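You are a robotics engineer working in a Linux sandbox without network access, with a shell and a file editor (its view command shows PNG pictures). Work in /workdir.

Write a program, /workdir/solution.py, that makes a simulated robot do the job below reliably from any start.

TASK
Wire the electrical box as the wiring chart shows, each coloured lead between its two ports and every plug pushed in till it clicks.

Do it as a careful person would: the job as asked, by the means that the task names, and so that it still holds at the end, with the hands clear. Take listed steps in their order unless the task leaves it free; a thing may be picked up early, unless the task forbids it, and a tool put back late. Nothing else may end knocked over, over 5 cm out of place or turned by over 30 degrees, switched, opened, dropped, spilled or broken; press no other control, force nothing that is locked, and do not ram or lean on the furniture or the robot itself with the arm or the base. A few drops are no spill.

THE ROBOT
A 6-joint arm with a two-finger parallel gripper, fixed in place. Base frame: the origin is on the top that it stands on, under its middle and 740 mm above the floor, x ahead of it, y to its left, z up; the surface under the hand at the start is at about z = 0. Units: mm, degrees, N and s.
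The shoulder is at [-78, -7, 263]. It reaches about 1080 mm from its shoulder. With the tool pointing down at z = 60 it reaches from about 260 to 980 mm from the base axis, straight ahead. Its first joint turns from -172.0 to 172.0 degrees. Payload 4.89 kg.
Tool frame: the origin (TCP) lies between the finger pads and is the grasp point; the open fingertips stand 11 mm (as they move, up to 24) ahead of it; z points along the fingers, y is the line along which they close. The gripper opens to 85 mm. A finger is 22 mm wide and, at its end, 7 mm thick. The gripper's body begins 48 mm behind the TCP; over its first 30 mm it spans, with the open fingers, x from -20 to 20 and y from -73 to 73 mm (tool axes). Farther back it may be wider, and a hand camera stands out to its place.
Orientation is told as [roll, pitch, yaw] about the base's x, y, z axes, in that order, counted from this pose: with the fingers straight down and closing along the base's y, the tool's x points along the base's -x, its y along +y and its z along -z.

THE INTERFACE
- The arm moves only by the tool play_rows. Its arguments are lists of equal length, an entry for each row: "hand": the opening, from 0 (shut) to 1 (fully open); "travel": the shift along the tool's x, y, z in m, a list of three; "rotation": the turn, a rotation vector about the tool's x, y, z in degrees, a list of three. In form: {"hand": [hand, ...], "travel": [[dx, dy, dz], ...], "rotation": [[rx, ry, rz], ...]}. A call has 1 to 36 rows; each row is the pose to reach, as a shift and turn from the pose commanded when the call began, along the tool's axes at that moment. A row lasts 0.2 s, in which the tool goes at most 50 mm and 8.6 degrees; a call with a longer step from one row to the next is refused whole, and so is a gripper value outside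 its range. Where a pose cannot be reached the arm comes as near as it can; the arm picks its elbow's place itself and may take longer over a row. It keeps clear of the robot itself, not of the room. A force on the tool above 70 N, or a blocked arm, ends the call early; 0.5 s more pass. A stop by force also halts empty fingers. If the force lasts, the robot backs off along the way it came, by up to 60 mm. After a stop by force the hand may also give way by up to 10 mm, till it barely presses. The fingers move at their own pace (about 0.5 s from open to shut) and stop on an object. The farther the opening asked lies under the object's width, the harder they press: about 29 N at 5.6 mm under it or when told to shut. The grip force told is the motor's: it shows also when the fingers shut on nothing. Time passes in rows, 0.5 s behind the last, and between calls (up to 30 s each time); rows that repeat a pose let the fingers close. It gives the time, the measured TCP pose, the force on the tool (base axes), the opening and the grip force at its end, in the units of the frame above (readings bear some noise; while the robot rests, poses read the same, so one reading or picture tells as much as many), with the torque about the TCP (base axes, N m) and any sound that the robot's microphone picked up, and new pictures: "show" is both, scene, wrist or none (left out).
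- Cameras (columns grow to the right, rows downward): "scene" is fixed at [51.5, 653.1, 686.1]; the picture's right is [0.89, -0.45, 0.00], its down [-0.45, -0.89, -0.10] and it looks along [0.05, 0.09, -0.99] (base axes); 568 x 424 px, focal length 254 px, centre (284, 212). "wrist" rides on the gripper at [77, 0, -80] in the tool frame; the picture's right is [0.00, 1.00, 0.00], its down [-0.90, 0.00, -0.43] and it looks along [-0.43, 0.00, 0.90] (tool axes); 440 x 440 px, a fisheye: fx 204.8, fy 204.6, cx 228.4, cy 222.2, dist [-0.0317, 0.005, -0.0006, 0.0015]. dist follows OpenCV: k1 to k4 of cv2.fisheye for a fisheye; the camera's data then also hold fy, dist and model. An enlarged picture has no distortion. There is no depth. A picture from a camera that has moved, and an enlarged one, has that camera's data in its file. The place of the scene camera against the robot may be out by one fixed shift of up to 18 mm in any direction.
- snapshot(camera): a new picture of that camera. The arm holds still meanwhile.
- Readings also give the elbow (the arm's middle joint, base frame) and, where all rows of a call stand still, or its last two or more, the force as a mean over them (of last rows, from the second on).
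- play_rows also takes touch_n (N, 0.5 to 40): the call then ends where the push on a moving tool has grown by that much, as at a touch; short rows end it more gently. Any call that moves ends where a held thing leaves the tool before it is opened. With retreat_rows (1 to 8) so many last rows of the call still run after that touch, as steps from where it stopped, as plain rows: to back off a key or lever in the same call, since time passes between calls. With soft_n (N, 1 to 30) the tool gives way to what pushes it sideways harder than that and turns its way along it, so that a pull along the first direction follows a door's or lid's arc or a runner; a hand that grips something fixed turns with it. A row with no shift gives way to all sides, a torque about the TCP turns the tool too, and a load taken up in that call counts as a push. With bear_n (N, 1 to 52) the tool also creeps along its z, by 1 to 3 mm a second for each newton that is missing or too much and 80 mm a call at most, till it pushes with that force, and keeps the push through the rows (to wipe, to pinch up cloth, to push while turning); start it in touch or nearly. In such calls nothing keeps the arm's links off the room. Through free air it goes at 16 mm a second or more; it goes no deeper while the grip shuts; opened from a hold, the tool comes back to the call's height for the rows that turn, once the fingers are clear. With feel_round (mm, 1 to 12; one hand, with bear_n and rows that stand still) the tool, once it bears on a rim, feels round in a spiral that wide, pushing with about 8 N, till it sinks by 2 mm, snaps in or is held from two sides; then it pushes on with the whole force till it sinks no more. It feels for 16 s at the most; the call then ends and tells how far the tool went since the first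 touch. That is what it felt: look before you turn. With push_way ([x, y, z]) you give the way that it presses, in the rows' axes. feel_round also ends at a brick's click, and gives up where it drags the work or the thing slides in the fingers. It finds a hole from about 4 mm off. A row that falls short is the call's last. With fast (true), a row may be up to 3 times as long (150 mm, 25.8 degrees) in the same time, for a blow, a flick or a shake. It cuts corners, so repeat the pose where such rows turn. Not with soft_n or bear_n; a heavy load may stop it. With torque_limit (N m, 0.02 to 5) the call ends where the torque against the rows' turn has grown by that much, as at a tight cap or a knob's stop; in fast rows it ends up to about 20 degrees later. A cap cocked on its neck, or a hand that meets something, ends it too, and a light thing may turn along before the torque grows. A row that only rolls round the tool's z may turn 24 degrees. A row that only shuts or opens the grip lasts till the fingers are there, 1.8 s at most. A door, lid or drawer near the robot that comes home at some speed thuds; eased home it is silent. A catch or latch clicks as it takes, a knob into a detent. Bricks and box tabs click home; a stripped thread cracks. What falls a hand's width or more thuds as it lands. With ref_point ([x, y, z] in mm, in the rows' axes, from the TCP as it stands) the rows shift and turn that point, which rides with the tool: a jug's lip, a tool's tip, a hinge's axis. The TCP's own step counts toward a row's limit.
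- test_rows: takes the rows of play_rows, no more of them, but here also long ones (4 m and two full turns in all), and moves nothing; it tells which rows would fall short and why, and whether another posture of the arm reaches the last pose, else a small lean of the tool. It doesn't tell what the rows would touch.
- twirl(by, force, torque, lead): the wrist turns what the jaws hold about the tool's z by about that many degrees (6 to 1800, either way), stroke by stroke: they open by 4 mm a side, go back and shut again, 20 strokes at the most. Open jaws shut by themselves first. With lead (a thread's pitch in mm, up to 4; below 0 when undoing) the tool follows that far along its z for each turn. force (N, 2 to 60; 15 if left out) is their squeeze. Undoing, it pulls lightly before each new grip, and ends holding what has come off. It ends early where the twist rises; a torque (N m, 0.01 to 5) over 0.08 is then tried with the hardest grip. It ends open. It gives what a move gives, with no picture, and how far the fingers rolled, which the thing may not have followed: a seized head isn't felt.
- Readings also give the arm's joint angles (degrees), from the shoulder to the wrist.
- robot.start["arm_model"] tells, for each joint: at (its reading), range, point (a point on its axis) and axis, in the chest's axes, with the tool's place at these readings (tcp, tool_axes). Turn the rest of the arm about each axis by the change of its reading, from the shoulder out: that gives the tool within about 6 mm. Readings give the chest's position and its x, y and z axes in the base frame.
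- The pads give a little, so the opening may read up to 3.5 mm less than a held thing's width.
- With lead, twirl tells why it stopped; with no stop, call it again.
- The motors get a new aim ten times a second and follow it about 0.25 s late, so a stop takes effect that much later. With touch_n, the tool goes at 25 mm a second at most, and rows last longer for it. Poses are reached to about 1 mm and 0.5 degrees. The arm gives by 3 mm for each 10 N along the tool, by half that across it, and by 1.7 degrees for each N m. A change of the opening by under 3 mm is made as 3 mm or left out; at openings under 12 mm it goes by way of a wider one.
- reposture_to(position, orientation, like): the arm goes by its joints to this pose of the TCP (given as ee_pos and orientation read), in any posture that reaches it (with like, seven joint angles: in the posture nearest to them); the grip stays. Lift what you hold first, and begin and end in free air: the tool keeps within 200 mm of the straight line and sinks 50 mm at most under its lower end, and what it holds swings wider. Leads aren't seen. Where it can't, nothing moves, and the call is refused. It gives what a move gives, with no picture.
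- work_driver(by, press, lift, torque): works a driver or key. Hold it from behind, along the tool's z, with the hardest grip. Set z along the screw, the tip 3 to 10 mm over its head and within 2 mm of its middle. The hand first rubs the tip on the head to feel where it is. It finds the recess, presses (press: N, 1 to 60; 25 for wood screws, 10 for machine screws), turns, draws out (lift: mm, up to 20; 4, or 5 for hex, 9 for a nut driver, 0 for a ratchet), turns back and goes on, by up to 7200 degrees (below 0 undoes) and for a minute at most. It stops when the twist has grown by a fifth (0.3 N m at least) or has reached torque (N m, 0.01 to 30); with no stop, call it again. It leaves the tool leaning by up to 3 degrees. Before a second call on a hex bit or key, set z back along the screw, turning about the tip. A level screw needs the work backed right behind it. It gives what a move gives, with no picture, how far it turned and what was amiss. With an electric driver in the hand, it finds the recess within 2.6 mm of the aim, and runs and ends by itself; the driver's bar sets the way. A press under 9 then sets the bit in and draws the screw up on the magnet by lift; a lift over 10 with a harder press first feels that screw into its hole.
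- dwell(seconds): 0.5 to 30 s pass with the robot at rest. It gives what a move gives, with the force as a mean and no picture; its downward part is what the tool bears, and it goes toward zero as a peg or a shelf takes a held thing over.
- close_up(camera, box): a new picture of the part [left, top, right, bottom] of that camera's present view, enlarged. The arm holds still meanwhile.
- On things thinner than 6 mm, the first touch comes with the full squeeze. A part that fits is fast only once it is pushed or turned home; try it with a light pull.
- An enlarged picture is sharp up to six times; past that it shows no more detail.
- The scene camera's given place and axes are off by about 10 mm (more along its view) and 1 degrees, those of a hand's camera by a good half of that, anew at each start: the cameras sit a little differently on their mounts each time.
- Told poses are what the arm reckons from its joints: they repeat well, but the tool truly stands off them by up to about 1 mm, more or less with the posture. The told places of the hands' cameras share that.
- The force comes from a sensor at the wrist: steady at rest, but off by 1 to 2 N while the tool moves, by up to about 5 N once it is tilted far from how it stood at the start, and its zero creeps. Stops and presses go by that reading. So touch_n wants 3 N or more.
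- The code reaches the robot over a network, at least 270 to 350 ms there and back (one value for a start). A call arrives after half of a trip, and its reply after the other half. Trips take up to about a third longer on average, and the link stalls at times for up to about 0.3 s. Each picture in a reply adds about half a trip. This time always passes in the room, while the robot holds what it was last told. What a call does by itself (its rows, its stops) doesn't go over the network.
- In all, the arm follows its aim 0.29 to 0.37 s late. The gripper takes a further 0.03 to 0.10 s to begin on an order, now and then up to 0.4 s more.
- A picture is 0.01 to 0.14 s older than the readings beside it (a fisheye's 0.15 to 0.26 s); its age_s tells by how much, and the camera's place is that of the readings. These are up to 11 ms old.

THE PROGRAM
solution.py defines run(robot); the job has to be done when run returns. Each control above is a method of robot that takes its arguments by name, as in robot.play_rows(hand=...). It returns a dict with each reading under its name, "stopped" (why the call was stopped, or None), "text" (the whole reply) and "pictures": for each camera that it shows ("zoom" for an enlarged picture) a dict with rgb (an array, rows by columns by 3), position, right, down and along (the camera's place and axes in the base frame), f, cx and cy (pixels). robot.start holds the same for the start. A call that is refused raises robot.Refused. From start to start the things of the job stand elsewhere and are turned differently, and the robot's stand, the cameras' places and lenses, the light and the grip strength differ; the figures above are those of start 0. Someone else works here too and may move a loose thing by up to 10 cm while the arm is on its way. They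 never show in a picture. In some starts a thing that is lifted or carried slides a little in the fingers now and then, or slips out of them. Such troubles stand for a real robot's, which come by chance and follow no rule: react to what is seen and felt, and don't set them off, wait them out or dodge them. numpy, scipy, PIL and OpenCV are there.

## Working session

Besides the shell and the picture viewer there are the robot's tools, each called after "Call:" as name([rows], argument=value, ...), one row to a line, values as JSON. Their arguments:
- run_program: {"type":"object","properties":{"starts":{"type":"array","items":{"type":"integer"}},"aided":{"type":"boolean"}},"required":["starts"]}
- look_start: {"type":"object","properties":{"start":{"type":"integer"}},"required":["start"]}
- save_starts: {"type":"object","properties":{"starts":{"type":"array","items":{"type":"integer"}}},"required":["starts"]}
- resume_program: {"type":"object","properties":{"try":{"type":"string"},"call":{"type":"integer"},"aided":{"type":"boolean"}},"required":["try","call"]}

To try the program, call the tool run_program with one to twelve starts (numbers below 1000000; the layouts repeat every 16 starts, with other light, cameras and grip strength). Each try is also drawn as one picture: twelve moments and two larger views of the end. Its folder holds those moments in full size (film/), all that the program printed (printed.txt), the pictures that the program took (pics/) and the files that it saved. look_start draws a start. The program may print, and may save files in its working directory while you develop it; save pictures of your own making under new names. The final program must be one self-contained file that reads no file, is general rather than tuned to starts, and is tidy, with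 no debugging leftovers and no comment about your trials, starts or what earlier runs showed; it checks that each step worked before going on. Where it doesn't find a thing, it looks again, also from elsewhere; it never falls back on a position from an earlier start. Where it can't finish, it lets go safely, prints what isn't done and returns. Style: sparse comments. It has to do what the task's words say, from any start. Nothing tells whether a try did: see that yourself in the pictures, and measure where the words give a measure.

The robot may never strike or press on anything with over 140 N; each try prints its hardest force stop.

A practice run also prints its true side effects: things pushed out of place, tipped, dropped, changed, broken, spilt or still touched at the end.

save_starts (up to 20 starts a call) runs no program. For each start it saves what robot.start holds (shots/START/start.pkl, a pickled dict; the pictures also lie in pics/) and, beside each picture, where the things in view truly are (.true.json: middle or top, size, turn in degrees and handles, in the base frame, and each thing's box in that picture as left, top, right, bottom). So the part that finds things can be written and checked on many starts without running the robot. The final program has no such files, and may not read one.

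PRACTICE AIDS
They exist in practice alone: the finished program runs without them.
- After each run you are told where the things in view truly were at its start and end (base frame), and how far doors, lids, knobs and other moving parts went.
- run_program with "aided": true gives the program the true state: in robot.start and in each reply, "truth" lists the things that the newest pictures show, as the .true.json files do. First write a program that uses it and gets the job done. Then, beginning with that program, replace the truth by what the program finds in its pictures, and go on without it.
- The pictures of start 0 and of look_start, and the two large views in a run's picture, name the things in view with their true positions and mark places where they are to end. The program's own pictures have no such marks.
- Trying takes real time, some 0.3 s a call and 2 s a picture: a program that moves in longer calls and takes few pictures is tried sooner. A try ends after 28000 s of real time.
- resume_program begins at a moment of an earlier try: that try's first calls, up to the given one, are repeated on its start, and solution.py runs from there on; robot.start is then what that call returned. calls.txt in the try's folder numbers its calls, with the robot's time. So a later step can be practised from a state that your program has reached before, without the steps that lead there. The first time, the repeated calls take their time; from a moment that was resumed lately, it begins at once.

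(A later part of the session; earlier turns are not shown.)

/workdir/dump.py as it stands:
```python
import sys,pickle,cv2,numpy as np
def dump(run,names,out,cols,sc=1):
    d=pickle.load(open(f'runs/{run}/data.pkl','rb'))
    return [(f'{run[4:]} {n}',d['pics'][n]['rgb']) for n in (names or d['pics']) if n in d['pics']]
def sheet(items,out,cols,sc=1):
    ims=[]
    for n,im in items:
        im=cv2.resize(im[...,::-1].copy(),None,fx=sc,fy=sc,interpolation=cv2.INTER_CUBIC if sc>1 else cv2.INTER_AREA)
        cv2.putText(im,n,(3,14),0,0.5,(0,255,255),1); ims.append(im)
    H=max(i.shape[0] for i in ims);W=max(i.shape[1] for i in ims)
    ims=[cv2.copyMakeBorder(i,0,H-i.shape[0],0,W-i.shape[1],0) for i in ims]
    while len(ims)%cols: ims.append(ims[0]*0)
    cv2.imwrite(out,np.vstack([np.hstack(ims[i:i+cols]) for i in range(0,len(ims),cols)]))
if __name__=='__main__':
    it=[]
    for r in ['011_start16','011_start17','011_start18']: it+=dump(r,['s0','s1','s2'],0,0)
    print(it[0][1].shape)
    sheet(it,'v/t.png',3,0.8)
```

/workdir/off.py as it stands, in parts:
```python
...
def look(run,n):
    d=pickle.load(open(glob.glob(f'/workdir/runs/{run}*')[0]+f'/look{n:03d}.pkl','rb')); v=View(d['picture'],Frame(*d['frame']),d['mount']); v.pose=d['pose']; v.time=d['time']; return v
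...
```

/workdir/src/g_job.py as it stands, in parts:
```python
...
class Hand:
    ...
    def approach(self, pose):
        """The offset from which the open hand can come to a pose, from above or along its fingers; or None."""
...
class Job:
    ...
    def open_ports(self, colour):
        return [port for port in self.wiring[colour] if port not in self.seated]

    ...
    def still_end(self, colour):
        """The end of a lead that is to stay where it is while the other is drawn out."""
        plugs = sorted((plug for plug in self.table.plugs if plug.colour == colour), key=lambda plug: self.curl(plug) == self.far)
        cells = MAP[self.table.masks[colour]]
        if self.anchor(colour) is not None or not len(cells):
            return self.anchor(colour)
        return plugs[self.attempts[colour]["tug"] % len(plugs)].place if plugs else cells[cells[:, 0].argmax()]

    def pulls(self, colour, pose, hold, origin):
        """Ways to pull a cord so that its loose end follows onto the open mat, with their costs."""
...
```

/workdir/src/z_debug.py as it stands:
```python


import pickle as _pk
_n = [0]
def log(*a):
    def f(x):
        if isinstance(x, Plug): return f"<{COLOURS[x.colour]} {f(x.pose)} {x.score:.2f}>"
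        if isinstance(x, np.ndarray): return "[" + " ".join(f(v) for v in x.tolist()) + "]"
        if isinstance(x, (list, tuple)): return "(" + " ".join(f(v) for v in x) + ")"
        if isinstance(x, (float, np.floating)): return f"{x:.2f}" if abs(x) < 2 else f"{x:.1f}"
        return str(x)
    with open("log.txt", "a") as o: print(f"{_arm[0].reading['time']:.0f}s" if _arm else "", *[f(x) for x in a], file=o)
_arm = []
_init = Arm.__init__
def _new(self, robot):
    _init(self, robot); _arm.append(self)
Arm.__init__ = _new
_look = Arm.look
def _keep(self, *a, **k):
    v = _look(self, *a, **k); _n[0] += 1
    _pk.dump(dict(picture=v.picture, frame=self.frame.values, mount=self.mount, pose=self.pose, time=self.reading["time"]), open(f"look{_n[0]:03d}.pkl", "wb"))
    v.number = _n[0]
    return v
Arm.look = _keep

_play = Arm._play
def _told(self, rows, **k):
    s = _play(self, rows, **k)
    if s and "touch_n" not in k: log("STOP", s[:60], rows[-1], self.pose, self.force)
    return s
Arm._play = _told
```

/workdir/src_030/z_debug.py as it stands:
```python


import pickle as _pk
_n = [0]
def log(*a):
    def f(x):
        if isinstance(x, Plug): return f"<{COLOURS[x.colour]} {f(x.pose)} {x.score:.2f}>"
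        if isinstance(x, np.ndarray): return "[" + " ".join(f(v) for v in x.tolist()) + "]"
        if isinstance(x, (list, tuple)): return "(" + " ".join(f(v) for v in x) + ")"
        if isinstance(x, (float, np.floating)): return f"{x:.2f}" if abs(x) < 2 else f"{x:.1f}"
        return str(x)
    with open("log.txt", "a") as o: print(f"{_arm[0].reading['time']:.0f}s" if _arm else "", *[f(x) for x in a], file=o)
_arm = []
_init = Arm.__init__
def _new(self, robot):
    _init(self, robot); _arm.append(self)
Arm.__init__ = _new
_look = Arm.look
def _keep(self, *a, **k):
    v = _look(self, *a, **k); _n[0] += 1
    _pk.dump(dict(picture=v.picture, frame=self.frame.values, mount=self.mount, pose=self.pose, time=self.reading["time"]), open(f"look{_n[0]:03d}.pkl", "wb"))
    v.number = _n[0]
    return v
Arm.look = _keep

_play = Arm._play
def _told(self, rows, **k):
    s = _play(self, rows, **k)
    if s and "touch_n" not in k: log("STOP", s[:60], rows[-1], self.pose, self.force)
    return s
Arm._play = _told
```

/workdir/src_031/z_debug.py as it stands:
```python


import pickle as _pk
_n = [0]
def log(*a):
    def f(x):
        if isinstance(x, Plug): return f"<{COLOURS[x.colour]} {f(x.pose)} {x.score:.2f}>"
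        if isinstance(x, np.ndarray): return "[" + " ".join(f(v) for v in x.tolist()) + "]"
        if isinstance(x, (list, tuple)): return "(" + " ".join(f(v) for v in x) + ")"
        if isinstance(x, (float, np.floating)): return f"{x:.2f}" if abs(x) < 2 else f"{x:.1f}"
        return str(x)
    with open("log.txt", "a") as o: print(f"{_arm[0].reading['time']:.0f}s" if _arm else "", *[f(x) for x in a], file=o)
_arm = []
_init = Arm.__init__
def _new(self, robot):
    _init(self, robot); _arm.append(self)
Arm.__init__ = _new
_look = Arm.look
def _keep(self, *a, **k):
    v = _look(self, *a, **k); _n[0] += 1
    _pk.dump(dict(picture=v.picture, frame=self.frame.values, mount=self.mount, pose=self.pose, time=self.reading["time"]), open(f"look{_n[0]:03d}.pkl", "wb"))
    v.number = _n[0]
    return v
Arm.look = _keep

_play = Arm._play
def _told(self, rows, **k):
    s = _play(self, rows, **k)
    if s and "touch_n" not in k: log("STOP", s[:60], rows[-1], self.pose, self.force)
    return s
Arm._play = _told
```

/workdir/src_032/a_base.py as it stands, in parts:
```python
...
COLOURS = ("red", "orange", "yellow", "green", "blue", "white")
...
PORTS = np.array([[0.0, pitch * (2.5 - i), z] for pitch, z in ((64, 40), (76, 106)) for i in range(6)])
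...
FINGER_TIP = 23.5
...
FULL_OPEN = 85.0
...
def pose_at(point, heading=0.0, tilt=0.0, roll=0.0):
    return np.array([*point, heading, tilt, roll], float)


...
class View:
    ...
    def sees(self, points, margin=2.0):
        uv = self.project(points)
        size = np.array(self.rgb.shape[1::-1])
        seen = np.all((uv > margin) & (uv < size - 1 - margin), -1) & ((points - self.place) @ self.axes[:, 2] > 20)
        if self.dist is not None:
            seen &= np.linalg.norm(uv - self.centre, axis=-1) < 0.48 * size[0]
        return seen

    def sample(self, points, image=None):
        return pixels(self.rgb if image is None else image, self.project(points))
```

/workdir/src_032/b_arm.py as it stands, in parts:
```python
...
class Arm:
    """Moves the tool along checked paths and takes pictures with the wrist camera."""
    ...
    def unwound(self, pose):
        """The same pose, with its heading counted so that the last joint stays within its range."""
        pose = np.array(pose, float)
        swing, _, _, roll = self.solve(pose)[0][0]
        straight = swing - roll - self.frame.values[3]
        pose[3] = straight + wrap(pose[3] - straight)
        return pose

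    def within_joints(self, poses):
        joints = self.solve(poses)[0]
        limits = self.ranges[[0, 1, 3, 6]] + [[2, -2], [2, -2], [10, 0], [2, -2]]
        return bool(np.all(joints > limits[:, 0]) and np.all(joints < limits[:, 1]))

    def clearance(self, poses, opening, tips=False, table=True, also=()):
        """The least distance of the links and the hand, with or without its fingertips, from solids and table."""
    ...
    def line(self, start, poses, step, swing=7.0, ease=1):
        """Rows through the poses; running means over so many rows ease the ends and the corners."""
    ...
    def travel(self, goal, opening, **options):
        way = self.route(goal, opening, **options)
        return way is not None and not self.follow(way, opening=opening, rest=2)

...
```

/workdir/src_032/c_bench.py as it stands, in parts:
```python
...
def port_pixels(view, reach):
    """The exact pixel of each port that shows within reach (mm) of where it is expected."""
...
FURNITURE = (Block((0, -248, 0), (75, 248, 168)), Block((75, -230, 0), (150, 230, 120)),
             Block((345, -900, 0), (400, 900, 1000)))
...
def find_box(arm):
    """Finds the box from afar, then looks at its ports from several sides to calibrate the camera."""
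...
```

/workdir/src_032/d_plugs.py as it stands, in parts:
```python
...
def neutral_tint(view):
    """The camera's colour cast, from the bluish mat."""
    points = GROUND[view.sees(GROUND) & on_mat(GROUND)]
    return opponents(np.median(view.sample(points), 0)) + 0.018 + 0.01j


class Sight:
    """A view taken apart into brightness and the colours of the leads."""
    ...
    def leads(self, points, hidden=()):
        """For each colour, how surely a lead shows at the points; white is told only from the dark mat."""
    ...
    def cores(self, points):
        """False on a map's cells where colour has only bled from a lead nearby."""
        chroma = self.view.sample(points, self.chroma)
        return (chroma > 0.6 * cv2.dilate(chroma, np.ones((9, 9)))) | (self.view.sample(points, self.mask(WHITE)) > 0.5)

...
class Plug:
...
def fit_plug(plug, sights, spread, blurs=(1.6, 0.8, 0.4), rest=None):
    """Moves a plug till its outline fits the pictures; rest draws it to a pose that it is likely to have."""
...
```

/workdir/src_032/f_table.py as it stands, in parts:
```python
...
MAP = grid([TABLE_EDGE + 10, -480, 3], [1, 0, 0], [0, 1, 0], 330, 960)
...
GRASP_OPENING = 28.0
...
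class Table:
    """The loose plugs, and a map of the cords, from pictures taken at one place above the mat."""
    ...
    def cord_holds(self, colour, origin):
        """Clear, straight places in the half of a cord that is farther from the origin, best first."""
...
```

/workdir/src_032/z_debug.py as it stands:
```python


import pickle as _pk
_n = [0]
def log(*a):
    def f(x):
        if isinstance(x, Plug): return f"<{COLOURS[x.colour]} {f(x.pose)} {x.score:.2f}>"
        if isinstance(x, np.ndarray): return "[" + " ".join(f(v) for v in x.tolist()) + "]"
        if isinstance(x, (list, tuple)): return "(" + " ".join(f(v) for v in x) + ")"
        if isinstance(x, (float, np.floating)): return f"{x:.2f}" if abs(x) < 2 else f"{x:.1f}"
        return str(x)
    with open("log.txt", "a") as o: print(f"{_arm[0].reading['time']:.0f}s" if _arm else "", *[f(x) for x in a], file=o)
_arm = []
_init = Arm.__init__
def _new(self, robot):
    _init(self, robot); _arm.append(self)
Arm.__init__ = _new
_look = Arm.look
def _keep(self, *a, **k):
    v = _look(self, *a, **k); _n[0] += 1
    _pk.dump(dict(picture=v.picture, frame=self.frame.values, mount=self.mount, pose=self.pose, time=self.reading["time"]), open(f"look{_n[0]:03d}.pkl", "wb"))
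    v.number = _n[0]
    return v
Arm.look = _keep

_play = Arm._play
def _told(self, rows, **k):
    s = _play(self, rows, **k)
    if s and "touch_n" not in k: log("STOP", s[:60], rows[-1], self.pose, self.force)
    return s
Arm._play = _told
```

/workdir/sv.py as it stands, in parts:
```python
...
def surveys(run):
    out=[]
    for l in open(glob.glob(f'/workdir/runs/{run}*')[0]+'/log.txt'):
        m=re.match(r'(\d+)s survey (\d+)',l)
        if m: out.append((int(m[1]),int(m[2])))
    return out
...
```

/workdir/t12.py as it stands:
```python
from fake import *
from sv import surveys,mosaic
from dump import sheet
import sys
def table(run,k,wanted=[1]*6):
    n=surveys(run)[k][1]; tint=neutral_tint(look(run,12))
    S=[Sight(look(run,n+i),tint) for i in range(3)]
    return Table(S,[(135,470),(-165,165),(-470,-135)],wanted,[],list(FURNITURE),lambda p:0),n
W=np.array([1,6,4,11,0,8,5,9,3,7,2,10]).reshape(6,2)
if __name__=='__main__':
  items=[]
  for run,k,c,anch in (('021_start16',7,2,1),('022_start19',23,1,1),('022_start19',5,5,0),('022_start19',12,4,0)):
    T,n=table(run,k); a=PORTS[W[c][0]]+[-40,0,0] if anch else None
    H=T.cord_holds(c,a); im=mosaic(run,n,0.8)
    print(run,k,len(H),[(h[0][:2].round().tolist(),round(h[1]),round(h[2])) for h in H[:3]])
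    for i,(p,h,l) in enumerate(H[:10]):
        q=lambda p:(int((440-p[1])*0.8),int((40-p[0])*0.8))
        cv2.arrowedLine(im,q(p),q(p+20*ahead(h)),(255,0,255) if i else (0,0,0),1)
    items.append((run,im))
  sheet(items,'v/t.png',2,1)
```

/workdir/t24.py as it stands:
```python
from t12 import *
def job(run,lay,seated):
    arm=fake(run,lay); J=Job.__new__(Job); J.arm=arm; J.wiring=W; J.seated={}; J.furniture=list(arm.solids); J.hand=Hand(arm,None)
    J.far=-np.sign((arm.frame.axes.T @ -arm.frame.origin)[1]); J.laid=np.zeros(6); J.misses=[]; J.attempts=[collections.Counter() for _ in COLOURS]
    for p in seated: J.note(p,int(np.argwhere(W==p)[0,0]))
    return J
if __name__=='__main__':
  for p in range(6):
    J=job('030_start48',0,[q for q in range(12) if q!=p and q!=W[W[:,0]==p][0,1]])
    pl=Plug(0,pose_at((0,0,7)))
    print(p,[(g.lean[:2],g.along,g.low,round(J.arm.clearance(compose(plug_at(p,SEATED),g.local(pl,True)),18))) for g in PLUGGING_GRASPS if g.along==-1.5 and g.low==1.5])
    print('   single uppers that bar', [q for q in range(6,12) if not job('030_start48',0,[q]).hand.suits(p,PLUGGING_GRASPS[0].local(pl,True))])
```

View /workdir/v/t.png

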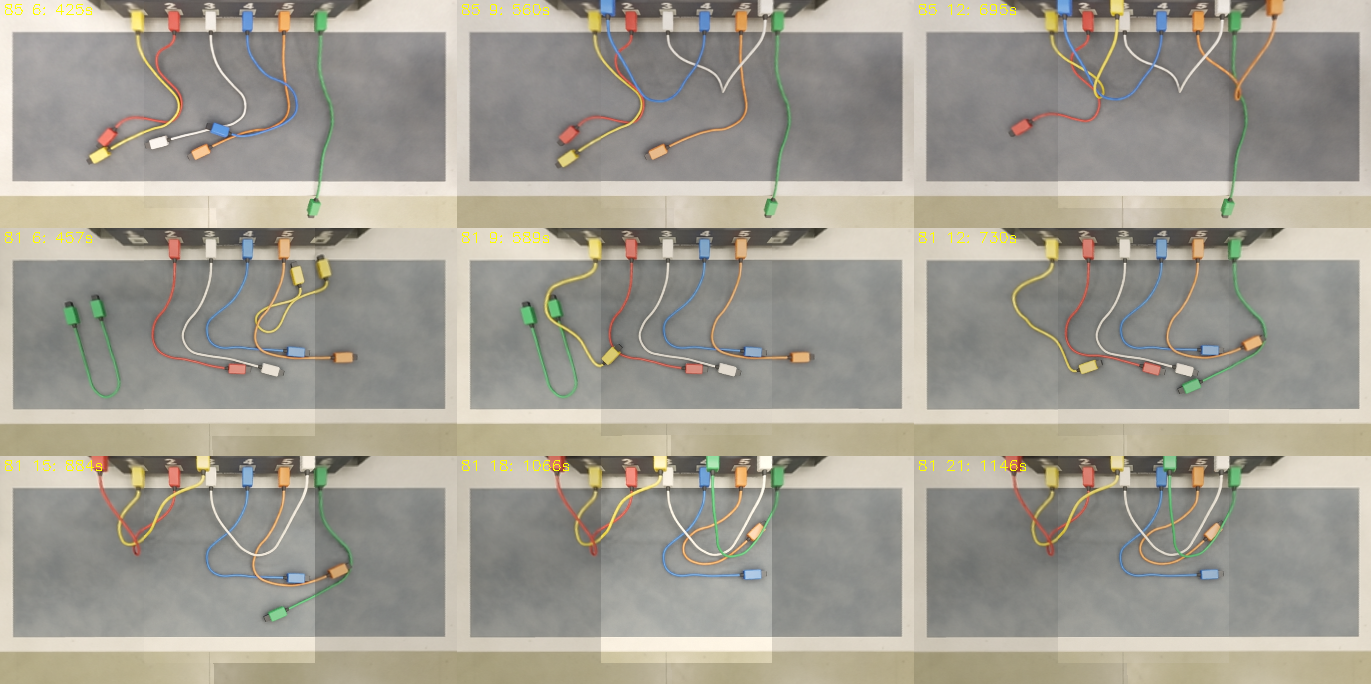

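```bash
cd /workdir && cat off.py; cat > t33.py <<'EOF'
from t24 import *
import sys
def tugs(run,lay,k,colour,seated):
    J=job(run,lay,seated); wanted=[len(J.open_ports(c)) for c in range(6)]
    n=surveys(run)[k][1]; tint=neutral_tint(look(run,12))
    S=[Sight(look(run,n+i),tint) for i in range(3)]
    J.table=T=Table(S,[(135,470),(-165,165),(-470,-135)],wanted,list(J.seated.values()),list(FURNITURE),lambda p:0)
    arm=J.arm; origin=J.still_end(colour); H=T.cord_holds(colour,origin)
    print(run,k,len(H),[(COLOURS[p.colour],p.pose.round()) for p in T.plugs])
    for h in H[:14]:
        out=[]
        for flip in (0,180):
            pose=pose_at([*h.point[:2],FINGER_TIP+1],h.heading+flip)
            off=J.hand.approach(pose)
            opts=sorted(J.pulls(colour,pose,h,origin),key=lambda p:p[0])
            a=[w for _,w in opts[:25] if arm.within_joints(w)]
            b=[w for w in a if all(abs(arm.unwound(p)[3]-arm.unwound(pose)[3])<90 for p in w)]
            c=[w for w in b if arm.clearance(arm.line(pose,w,15.0),GRASP_OPENING,also=J.hand.cords)>4]
            out.append((off is not None,len(opts),len(a),len(b),len(c),c[0][-1][:2].round().tolist() if c else None))
        print(h.point.round(),round(h.heading),round(h.length),h.end.round(),out)
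if __name__=='__main__':
    tugs('032_start85',5,17,3,[q for q in range(12) if q!=9])
    tugs('032_start81',1,23,1,[q for q in range(12) if q not in(11,7)])
    tugs('032_start81',1,32,1,[q for q in range(12) if q not in(11,)])
EOF
python3 t33.py; grep -E "examine|grasp|nearer|TROUBLE|width" runs/032_start81/log.txt | cut -c1-200 | grep -B3 moved | head -60
```

```text
import pickle,glob,sys,os
import numpy as np
np.set_printoptions(precision=2,suppress=True,linewidth=170)
G={}
for f in sorted(glob.glob('/workdir/src/[a-h]_*.py')): exec(compile(open(f).read(),f,'exec'),G)
globals().update(G)
def load(run):
    d=pickle.load(open(f'/workdir/runs/{run}/data.pkl','rb'))
    fr=Frame(*d['frame']); d['F']=fr
    d['V']={k:View(p,fr,d['mount']) for k,p in d['pics'].items()}
    T=[]
    tr=[d['truth'][i] for i in sorted(d['truth']) if i<3]
    seen={}
    for t in tr:
        for th in (t['things'] if isinstance(t,dict) else t or []):
            if 'plug' in th['name']: seen[(th['name'],tuple(th['centre']))]=th
    for th in seen.values():
        c=fr.axes.T@(th['centre']-fr.origin); h=wrap(th['yaw']+90-fr.values[3])
        T.append((th['name'].split()[0],c-5.5*ahead(h),h))
    d['T']=T
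    return d
RUNS=[os.path.basename(os.path.dirname(p)) for p in sorted(glob.glob('/workdir/runs/*/data.pkl'))]
def look(run,n):
    d=pickle.load(open(glob.glob(f'/workdir/runs/{run}*')[0]+f'/look{n:03d}.pkl','rb')); v=View(d['picture'],Frame(*d['frame']),d['mount']); v.pose=d['pose']; v.time=d['time']; return v
def nlooks(run): return len(glob.glob(f'/workdir/runs/{run}*/look*.pkl'))
032_start85 17 0 []
032_start81 23 26 [('orange', array([-106., -132.,    7.,  -45.,    0.,    0.])), ('blue', array([-187., -125.,    7.,  -87.,    0.,    0.]))]
[-158.   -8.    3.] 57 199 [-106. -132.    7.] [(False, 0, 0, 0, 0, None), (False, 0, 0, 0, 0, None)]
[-161.  -13.    3.] 66 203 [-106. -132.    7.] [(False, 0, 0, 0, 0, None), (False, 0, 0, 0, 0, None)]
[-155.   -3.    3.] 45 195 [-106. -132.    7.] [(True, 0, 0, 0, 0, None), (False, 0, 0, 0, 0, None)]
[-166.  -42.    3.] 94 231 [-106. -132.    7.] [(False, 11, 11, 11, 0, None), (False, 11, 11, 11, 0, None)]
[-165.  -47.    3.] 98 237 [-106. -132.    7.] [(False, 16, 16, 16, 0, None), (False, 16, 16, 16, 0, None)]
[-153.   -2.    3.] 39 191 [-106. -132.    7.] [(True, 0, 0, 0, 0, None), (False, 0, 0, 0, 0, None)]
[-163.  -17.    3.] 71 206 [-106. -132.    7.] [(False, 0, 0, 0, 0, None), (False, 0, 0, 0, 0, None)]
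[-162.  -61.    3.] 111 252 [-106. -132.    7.] [(False, 38, 25, 25, 0, None), (False, 38, 25, 25, 0, None)]
[-164.  -55.    3.] 105 245 [-106. -132.    7.] [(False, 26, 25, 25, 0, None), (False, 26, 25, 25, 0, None)]
[-159.   -9.    3.] 59 201 [-106. -132.    7.] [(False, 0, 0, 0, 0, None), (False, 0, 0, 0, 0, None)]
[-165.  -48.    3.] 99 238 [-106. -132.    7.] [(False, 18, 18, 18, 0, None), (False, 18, 18, 18, 0, None)]
[-166.  -42.    3.] 94 232 [-106. -132.    7.] [(False, 11, 11, 11, 0, None), (False, 11, 11, 11, 0, None)]
[-146.    2.    3.] 19 186 [-106. -132.    7.] [(True, 0, 0, 0, 0, None), (False, 0, 0, 0, 0, None)]
[-166.  -35.    3.] 89 225 [-106. -132.    7.] [(False, 7, 7, 7, 0, None), (False, 7, 7, 7, 0, None)]
032_start81 32 28 [('orange', array([-105., -132.,    7.,  -46.,    0.,    0.]))]
[-165.  -28.    3.] 83 218 [-105. -132.    7.] [(False, 4, 4, 4, 0, None), (False, 4, 4, 4, 0, None)]
[-164.  -21.    3.] 77 212 [-105. -132.    7.] [(False, 2, 1, 1, 0, None), (False, 2, 2, 2, 0, None)]
[-165.  -28.    3.] 83 218 [-105. -132.    7.] [(False, 4, 4, 4, 0, None), (False, 4, 4, 4, 0, None)]
[-162.  -15.    3.] 68 207 [-105. -132.    7.] [(False, 1, 0, 0, 0, None), (False, 1, 1, 1, 0, None)]
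[-166.  -35.    3.] 89 224 [-105. -132.    7.] [(False, 7, 7, 7, 0, None), (False, 7, 7, 7, 0, None)]
[-159.   -9.    3.] 59 201 [-105. -132.    7.] [(False, 0, 0, 0, 0, None), (False, 0, 0, 0, 0, None)]
[-166.  -35.    3.] 89 224 [-105. -132.    7.] [(False, 7, 7, 7, 0, None), (False, 7, 7, 7, 0, None)]
[-158.   -8.    3.] 57 199 [-105. -132.    7.] [(False, 0, 0, 0, 0, None), (False, 0, 0, 0, 0, None)]
[-154.   -3.    3.] 45 196 [-105. -132.    7.] [(False, 0, 0, 0, 0, None), (False, 0, 0, 0, 0, None)]
[-166.  -42.    3.] 94 231 [-105. -132.    7.] [(False, 11, 11, 11, 0, None), (False, 11, 11, 11, 0, None)]
[-161.  -13.    3.] 66 202 [-105. -132.    7.] [(False, 0, 0, 0, 0, None), (False, 0, 0, 0, 0, None)]
[-152.   -2.    3.] 39 192 [-105. -132.    7.] [(True, 0, 0, 0, 0, None), (False, 0, 0, 0, 0, None)]
[-165.  -46.    3.] 97 235 [-105. -132.    7.] [(False, 15, 15, 15, 0, None), (False, 15, 15, 15, 0, None)]
[-166.  -42.    3.] 94 231 [-105. -132.    7.] [(False, 11, 11, 11, 0, None), (False, 11, 11, 11, 0, None)]
112s examine 21 <red [-205.0 178.2 7.0 36.9 0.00 0.00] 1.07>
120s grasp <red [-205.3 178.1 7.3 37.3 1.58 0.67] 0.49> 1.22 (180 -41 0) -1.50 1.50 [0.00 0.00 45.0]
120s nearer 22 <red [-204.5 177.6 5.3 41.1 8.3 17.9] 0.31>
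120s TROUBLE the plug has been moved
--
528s examine 72 <green [-128.8 300.4 7.0 14.4 0.00 0.00] 1.00>
537s grasp <green [-129.0 300.3 7.3 14.6 0.96 -0.62] 0.46> 1.22 (180 -41 0) -1.50 1.50 [0.00 0.00 45.0]
537s nearer 73 <green [-128.7 298.0 7.7 14.8 1.64 0.54] 0.29>
537s TROUBLE the plug has been moved
562s examine 79 <green [-128.8 299.9 7.0 14.4 0.00 0.00] 0.99>
572s grasp <green [-129.1 299.7 7.2 14.4 0.94 -0.66] 0.45> 1.50 (180 -52 0) -1.50 1.50 [0.00 0.00 45.0]
572s nearer 80 <green [-128.8 298.5 7.3 13.7 1.38 5.7] 0.29>
572s TROUBLE the plug has been moved
596s examine 86 <green [-128.8 300.0 7.0 14.4 0.00 0.00] 1.00>
606s grasp <green [-129.0 300.0 7.3 14.5 1.12 -0.61] 0.45> 1.72 (180 -41 0) -1.50 1.50 [0.00 0.00 45.0]
606s nearer 87 <green [-128.6 298.1 7.5 14.8 0.26 1.17] 0.29>
606s TROUBLE the plug has been moved
--
897s examine 134 <green [-263.0 -93.1 7.0 113.1 0.00 0.00] 1.00>
907s grasp <green [-263.0 -93.2 7.2 113.2 0.68 -0.26] 0.46> 1.09 (180 -35 0) -1.50 1.50 [0.00 0.00 45.0]
907s nearer 135 <green [-261.1 -93.0 7.3 126.8 -14.3 -66.6] 0.29>
907s TROUBLE the plug has been moved
--
1072s examine 161 <orange [-105.6 -133.1 7.0 -46.6 0.00 0.00] 0.91>
1082s grasp <orange [-105.9 -133.0 7.3 -46.8 0.96 -3.1] 0.42> 5.5 (180 -52 0) -1.50 5.2 [-24.3 25.8 27.7]
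1082s nearer 162 <orange [-106.0 -132.8 7.3 -46.5 0.20 -1.80] 0.25>
1082s TROUBLE the plug has been moved
1117s examine 173 <orange [-105.8 -133.1 7.0 -46.5 0.00 0.00] 0.89>
1127s grasp <orange [-105.9 -133.1 7.3 -46.4 1.08 -3.1] 0.42> 6.2 (180 -52 0) -1.50 5.2 [-24.4 25.7 27.7]
1127s nearer 174 <orange [-106.1 -132.9 7.2 -46.4 0.53 -2.6] 0.25>
1127s TROUBLE the plug has been moved
--
1234s examine 206 <orange [-105.9 -132.7 7.0 -46.7 0.00 0.00] 0.90>
1244s grasp <orange [-106.0 -132.6 7.2 -46.3 0.96 -2.3] 0.41> 5.0 (180 -52 0) -1.50 1.50 [0.00 0.00 45.0]
1244s nearer 207 <orange [-105.8 -132.8 6.8 -46.0 1.54 -2.1] 0.26>
1244s TROUBLE the plug has been moved
1278s examine 218 <orange [-106.0 -132.9 7.0 -46.5 0.00 0.00] 0.91>
1288s grasp <orange [-106.0 -132.8 7.0 -46.3 0.87 -2.3] 0.41> 5.4 (180 -52 0) -1.50 1.50 [0.00 0.00 45.0]
1288s nearer 219 <orange [-106.0 -132.9 7.0 -46.2 0.93 -1.96] 0.26>
1288s TROUBLE the plug has been moved
--
1367s examine 256 <orange [-105.8 -132.7 7.0 -46.6 0.00 0.00] 0.89>
1377s grasp <orange [-105.9 -132.7 7.1 -46.2 1.04 -2.6] 0.41> 5.9 (180 -52 0) -1.50 1.50 [0.00 0.00 45.0]
1377s nearer 257 <orange [-105.8 -132.8 7.0 -46.0 1.27 -2.2] 0.26>
1377s TROUBLE the plug has been moved
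```

```bash
cd /workdir && cat t17.py; python3 t17.py 032_start81:22,73,135,162; cp v/t.png v/a.png; cat > /tmp/t.py <<'EOF'
from t24 import *
run='032_start85'
T,n=table(run,17,[0,0,0,1,0,0])
tint=neutral_tint(look(run,12))
raw=np.max([s.leads(MAP)[3] for s in T.sights],0); core=np.max([s.leads(MAP)[3]*s.cores(MAP) for s in T.sights],0)
ch=np.max([s.view.sample(MAP,s.chroma)*s.view.sees(MAP) for s in T.sights],0)
ims=[(raw*255),(core*255),T.masks[3]*255.,np.clip(ch*800,0,255)]
im=np.concatenate([np.rot90(i[150:480],1)[:, ::-1] for i in ims],1).astype(np.uint8)
cv2.imwrite('v/t.png',im); print(T.masks[3].sum())
EOF
PYTHONPATH=. python3 /tmp/t.py
```

```text
from off import *
from dump import sheet
items=[]
for a in sys.argv[1:]:
    run,ks=a.split(':')
    for k in eval(ks+','):
        v=look(run,k); items.append((f'{run[-2:]} {k} {v.time:.0f}s',cv2.resize(v.rgb,(340,340),interpolation=cv2.INTER_AREA)))
sheet(items,'v/t.png',4,1)Traceback (most recent call last):
  File "/tmp/t.py", line 1, in <module>
    from t24 import *
  File "/workdir/t24.py", line 1, in <module>
    from t12 import *
  File "/workdir/t12.py", line 1, in <module>
    from fake import *
  File "/workdir/fake.py", line 1, in <module>
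    from off import *
  File "/workdir/off.py", line 5, in <module>
    for f in sorted(glob.glob('/workdir/src/[a-h]_*.py')): exec(compile(open(f).read(),f,'exec'),G)
                                                           ~~~~^^^^^^^^^^^^^^^^^^^^^^^^^^^^^^^^^^^^
  File "/workdir/src/a_base.py", line 11, in <module>
    import cv2
ModuleNotFoundError: No module named 'cv2'
```

View /workdir/v/a.png

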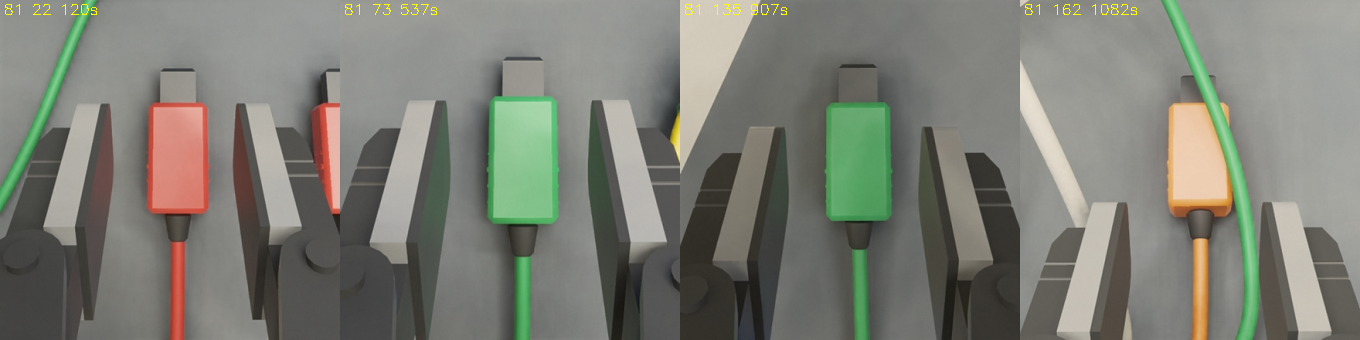

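View /workdir/v/t.png

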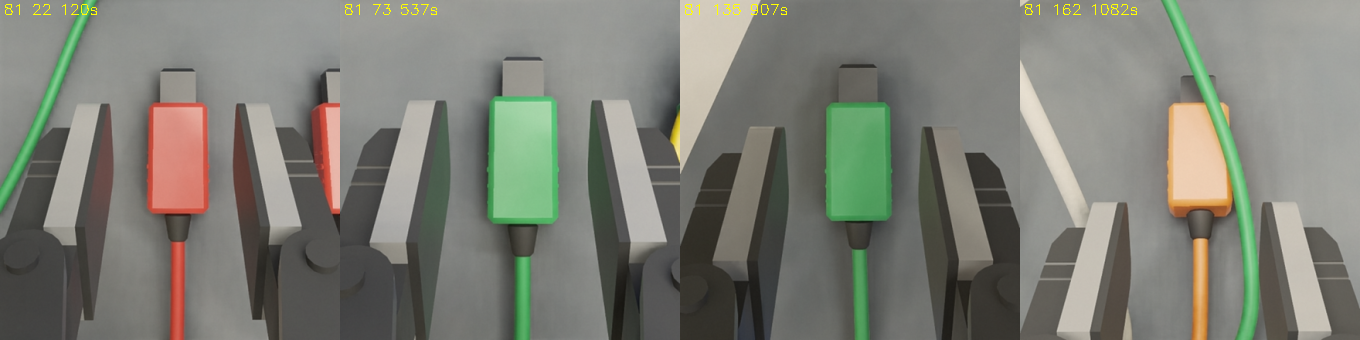

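```bash
cd /workdir && cp /tmp/t.py t34.py && python3 t34.py; grep CAL runs/032*/log.txt; cat > t35.py <<'EOF'
from off import *
run='032_start81'; tint=neutral_tint(look(run,12))
for a,b,c,p in ((21,22,0,[-205.3,178.1,7.3,37.3,0,0]),(72,73,3,[-129,300.3,7.3,14.6,0,0]),(134,135,3,[-263,-93.2,7.2,113.2,0,0]),(161,162,1,[-105.9,-133,7.3,-46.8,0,0])):
    for n in (a,b):
        s=Sight(look(run,n),tint); f=fit_plug(Plug(c,p),[s],(3,3,0,4,0,0),(2.4,1.6,0.8,0.4)); print(n,f.pose,round(f.score,2),s.view.place,s.view.pose)
EOF
python3 t35.py
```

```text
1997
runs/032_start80/log.txt:26s CAL [220.1 599.4 0.48 0.03] [0.55 -7.4 1.75 -0.26 0.39 -0.95] 0.14
runs/032_start81/log.txt:28s CAL [599.7 -80.5 0.89 89.9] [1.57 -2.3 -0.49 0.98 0.15 0.02] 0.20
runs/032_start82/log.txt:28s CAL [602.2 -218.4 0.83 -89.9] [-1.14 -4.1 0.84 -0.67 -0.10 -0.20] 0.14
runs/032_start83/log.txt:27s CAL [599.2 -218.5 0.70 -90.1] [1.12 -3.8 -15.9 0.10 -0.43 0.23] 0.14
runs/032_start84/log.txt:28s CAL [649.4 169.0 0.60 90.0] [-5.7 -4.6 9.4 0.10 -0.08 -0.67] 0.14
runs/032_start85/log.txt:27s CAL [650.6 -219.1 -0.17 -90.0] [3.4 -0.12 9.6 0.04 0.43 0.09] 0.13
runs/032_start86/log.txt:28s CAL [650.0 169.2 0.21 89.9] [-5.4 2.3 -3.3 0.45 0.41 -0.30] 0.15
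runs/032_start87/log.txt:27s CAL [218.8 600.4 0.62 0.03] [-4.9 6.7 1.24 0.04 0.33 -0.57] 0.12
runs/032_start88/log.txt:25s CAL [219.5 600.7 0.63 0.01] [3.2 -6.7 2.3 0.13 0.74 -0.25] 0.16
runs/032_start93/log.txt:26s CAL [219.3 599.1 0.65 -0.01] [2.4 1.49 -7.3 -0.26 0.45 -0.68] 0.15
runs/032_start94/log.txt:28s CAL [650.7 -31.3 1.13 90.0] [6.2 -7.1 5.6 -0.06 -0.22 -0.28] 0.17
runs/032_start95/log.txt:28s CAL [600.4 -80.2 0.28 89.8] [0.73 2.6 -9.3 0.29 -0.69 0.72] 0.13
21 [-205.23  178.16    7.3    36.87    0.      0.  ] 0.47 [-306.25  179.42  202.1 ] [-214.32  177.73  137.11   -0.1     9.9    -0.1 ]
22 [-204.78  175.74    7.3    36.88    0.      0.  ] 0.51 [-208.44  173.91  183.39] [-215.61  170.83   71.21 -143.02  -41.     -0.08]
72 [-128.91  300.4     7.3    14.6     0.      0.  ] 0.44 [-226.59  274.87  204.12] [-138.27  297.39  138.51   15.15    9.5     0.2 ]
73 [-128.86  297.93    7.3    14.66    0.      0.  ] 0.48 [-134.6   297.19  183.  ] [-141.57  296.78   70.81 -165.21  -41.2     0.15]
134 [-262.95  -93.26    7.2   113.2     0.      0.  ] 0.45 [-222.99 -186.86  202.39] [-257.05 -101.06  137.41 -246.88   10.      0.  ]
135 [-261.12  -92.5     7.2   113.25    0.      0.  ] 0.47 [-264.37  -86.18  182.87] [-258.44 -104.16   72.11  -66.87  -35.1    -0.16]
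161 [-105.76 -132.89    7.3   -46.53    0.      0.  ] 0.41 [-177.42  -58.38  201.49] [-113.5  -124.26  136.61  -45.02   10.1    -0.2 ]
162 [-107.92 -134.32    7.3   -46.11    0.      0.  ] 0.41 [-151.09  -88.64  168.14] [-140.26  -96.32   56.61 -226.67  -51.6    -0.25]
```

View /workdir/v/t.png

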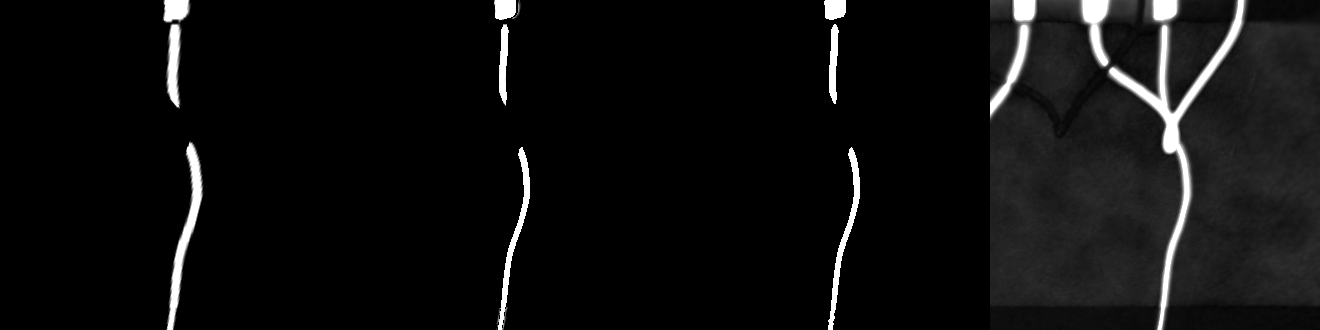

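```bash
cd /workdir && cat > src/x_cal.py <<'EOF'


def run(robot):
    arm = Arm(robot)
    keep = []
    _adj = adjust
    def adj(s, f, m):
        keep[:] = s
        return _adj(s, f, m)
    globals()["adjust"] = adj
    find_box(arm)
    std = list(keep)
    extra = []
    for pose in np.array([(-130, 60, 120, 180, -55, 0), (-130, -60, 120, 180, -55, 0), (-90, 0, 110, 180, -40, 0)], float):
        if arm.travel(pose, FULL_OPEN):
            view = arm.look(PORTS[np.abs(PORTS[:, 1] - pose[1]) < 140], 10)
            extra.append((view.picture, port_pixels(view, 8)))
            log("flip", pose, len(extra[-1][1]))
    import pickle
    pickle.dump(dict(std=std, extra=extra, frame=arm.frame.values, mount=arm.mount, lens=arm.lens, cp=arm.camera_place, ca=arm.camera_axes), open("cal.pkl", "wb"))
EOF
sh mk.sh x_cal; cat mk.sh
```

```text
cat src/[a-h]_*.py ${1:+src/$1.py} src/z_debug.py > solution.py && python3 -c "import ast;ast.parse(open('solution.py').read())" && python3 -m pyflakes solution.py 2>/dev/null | head
```

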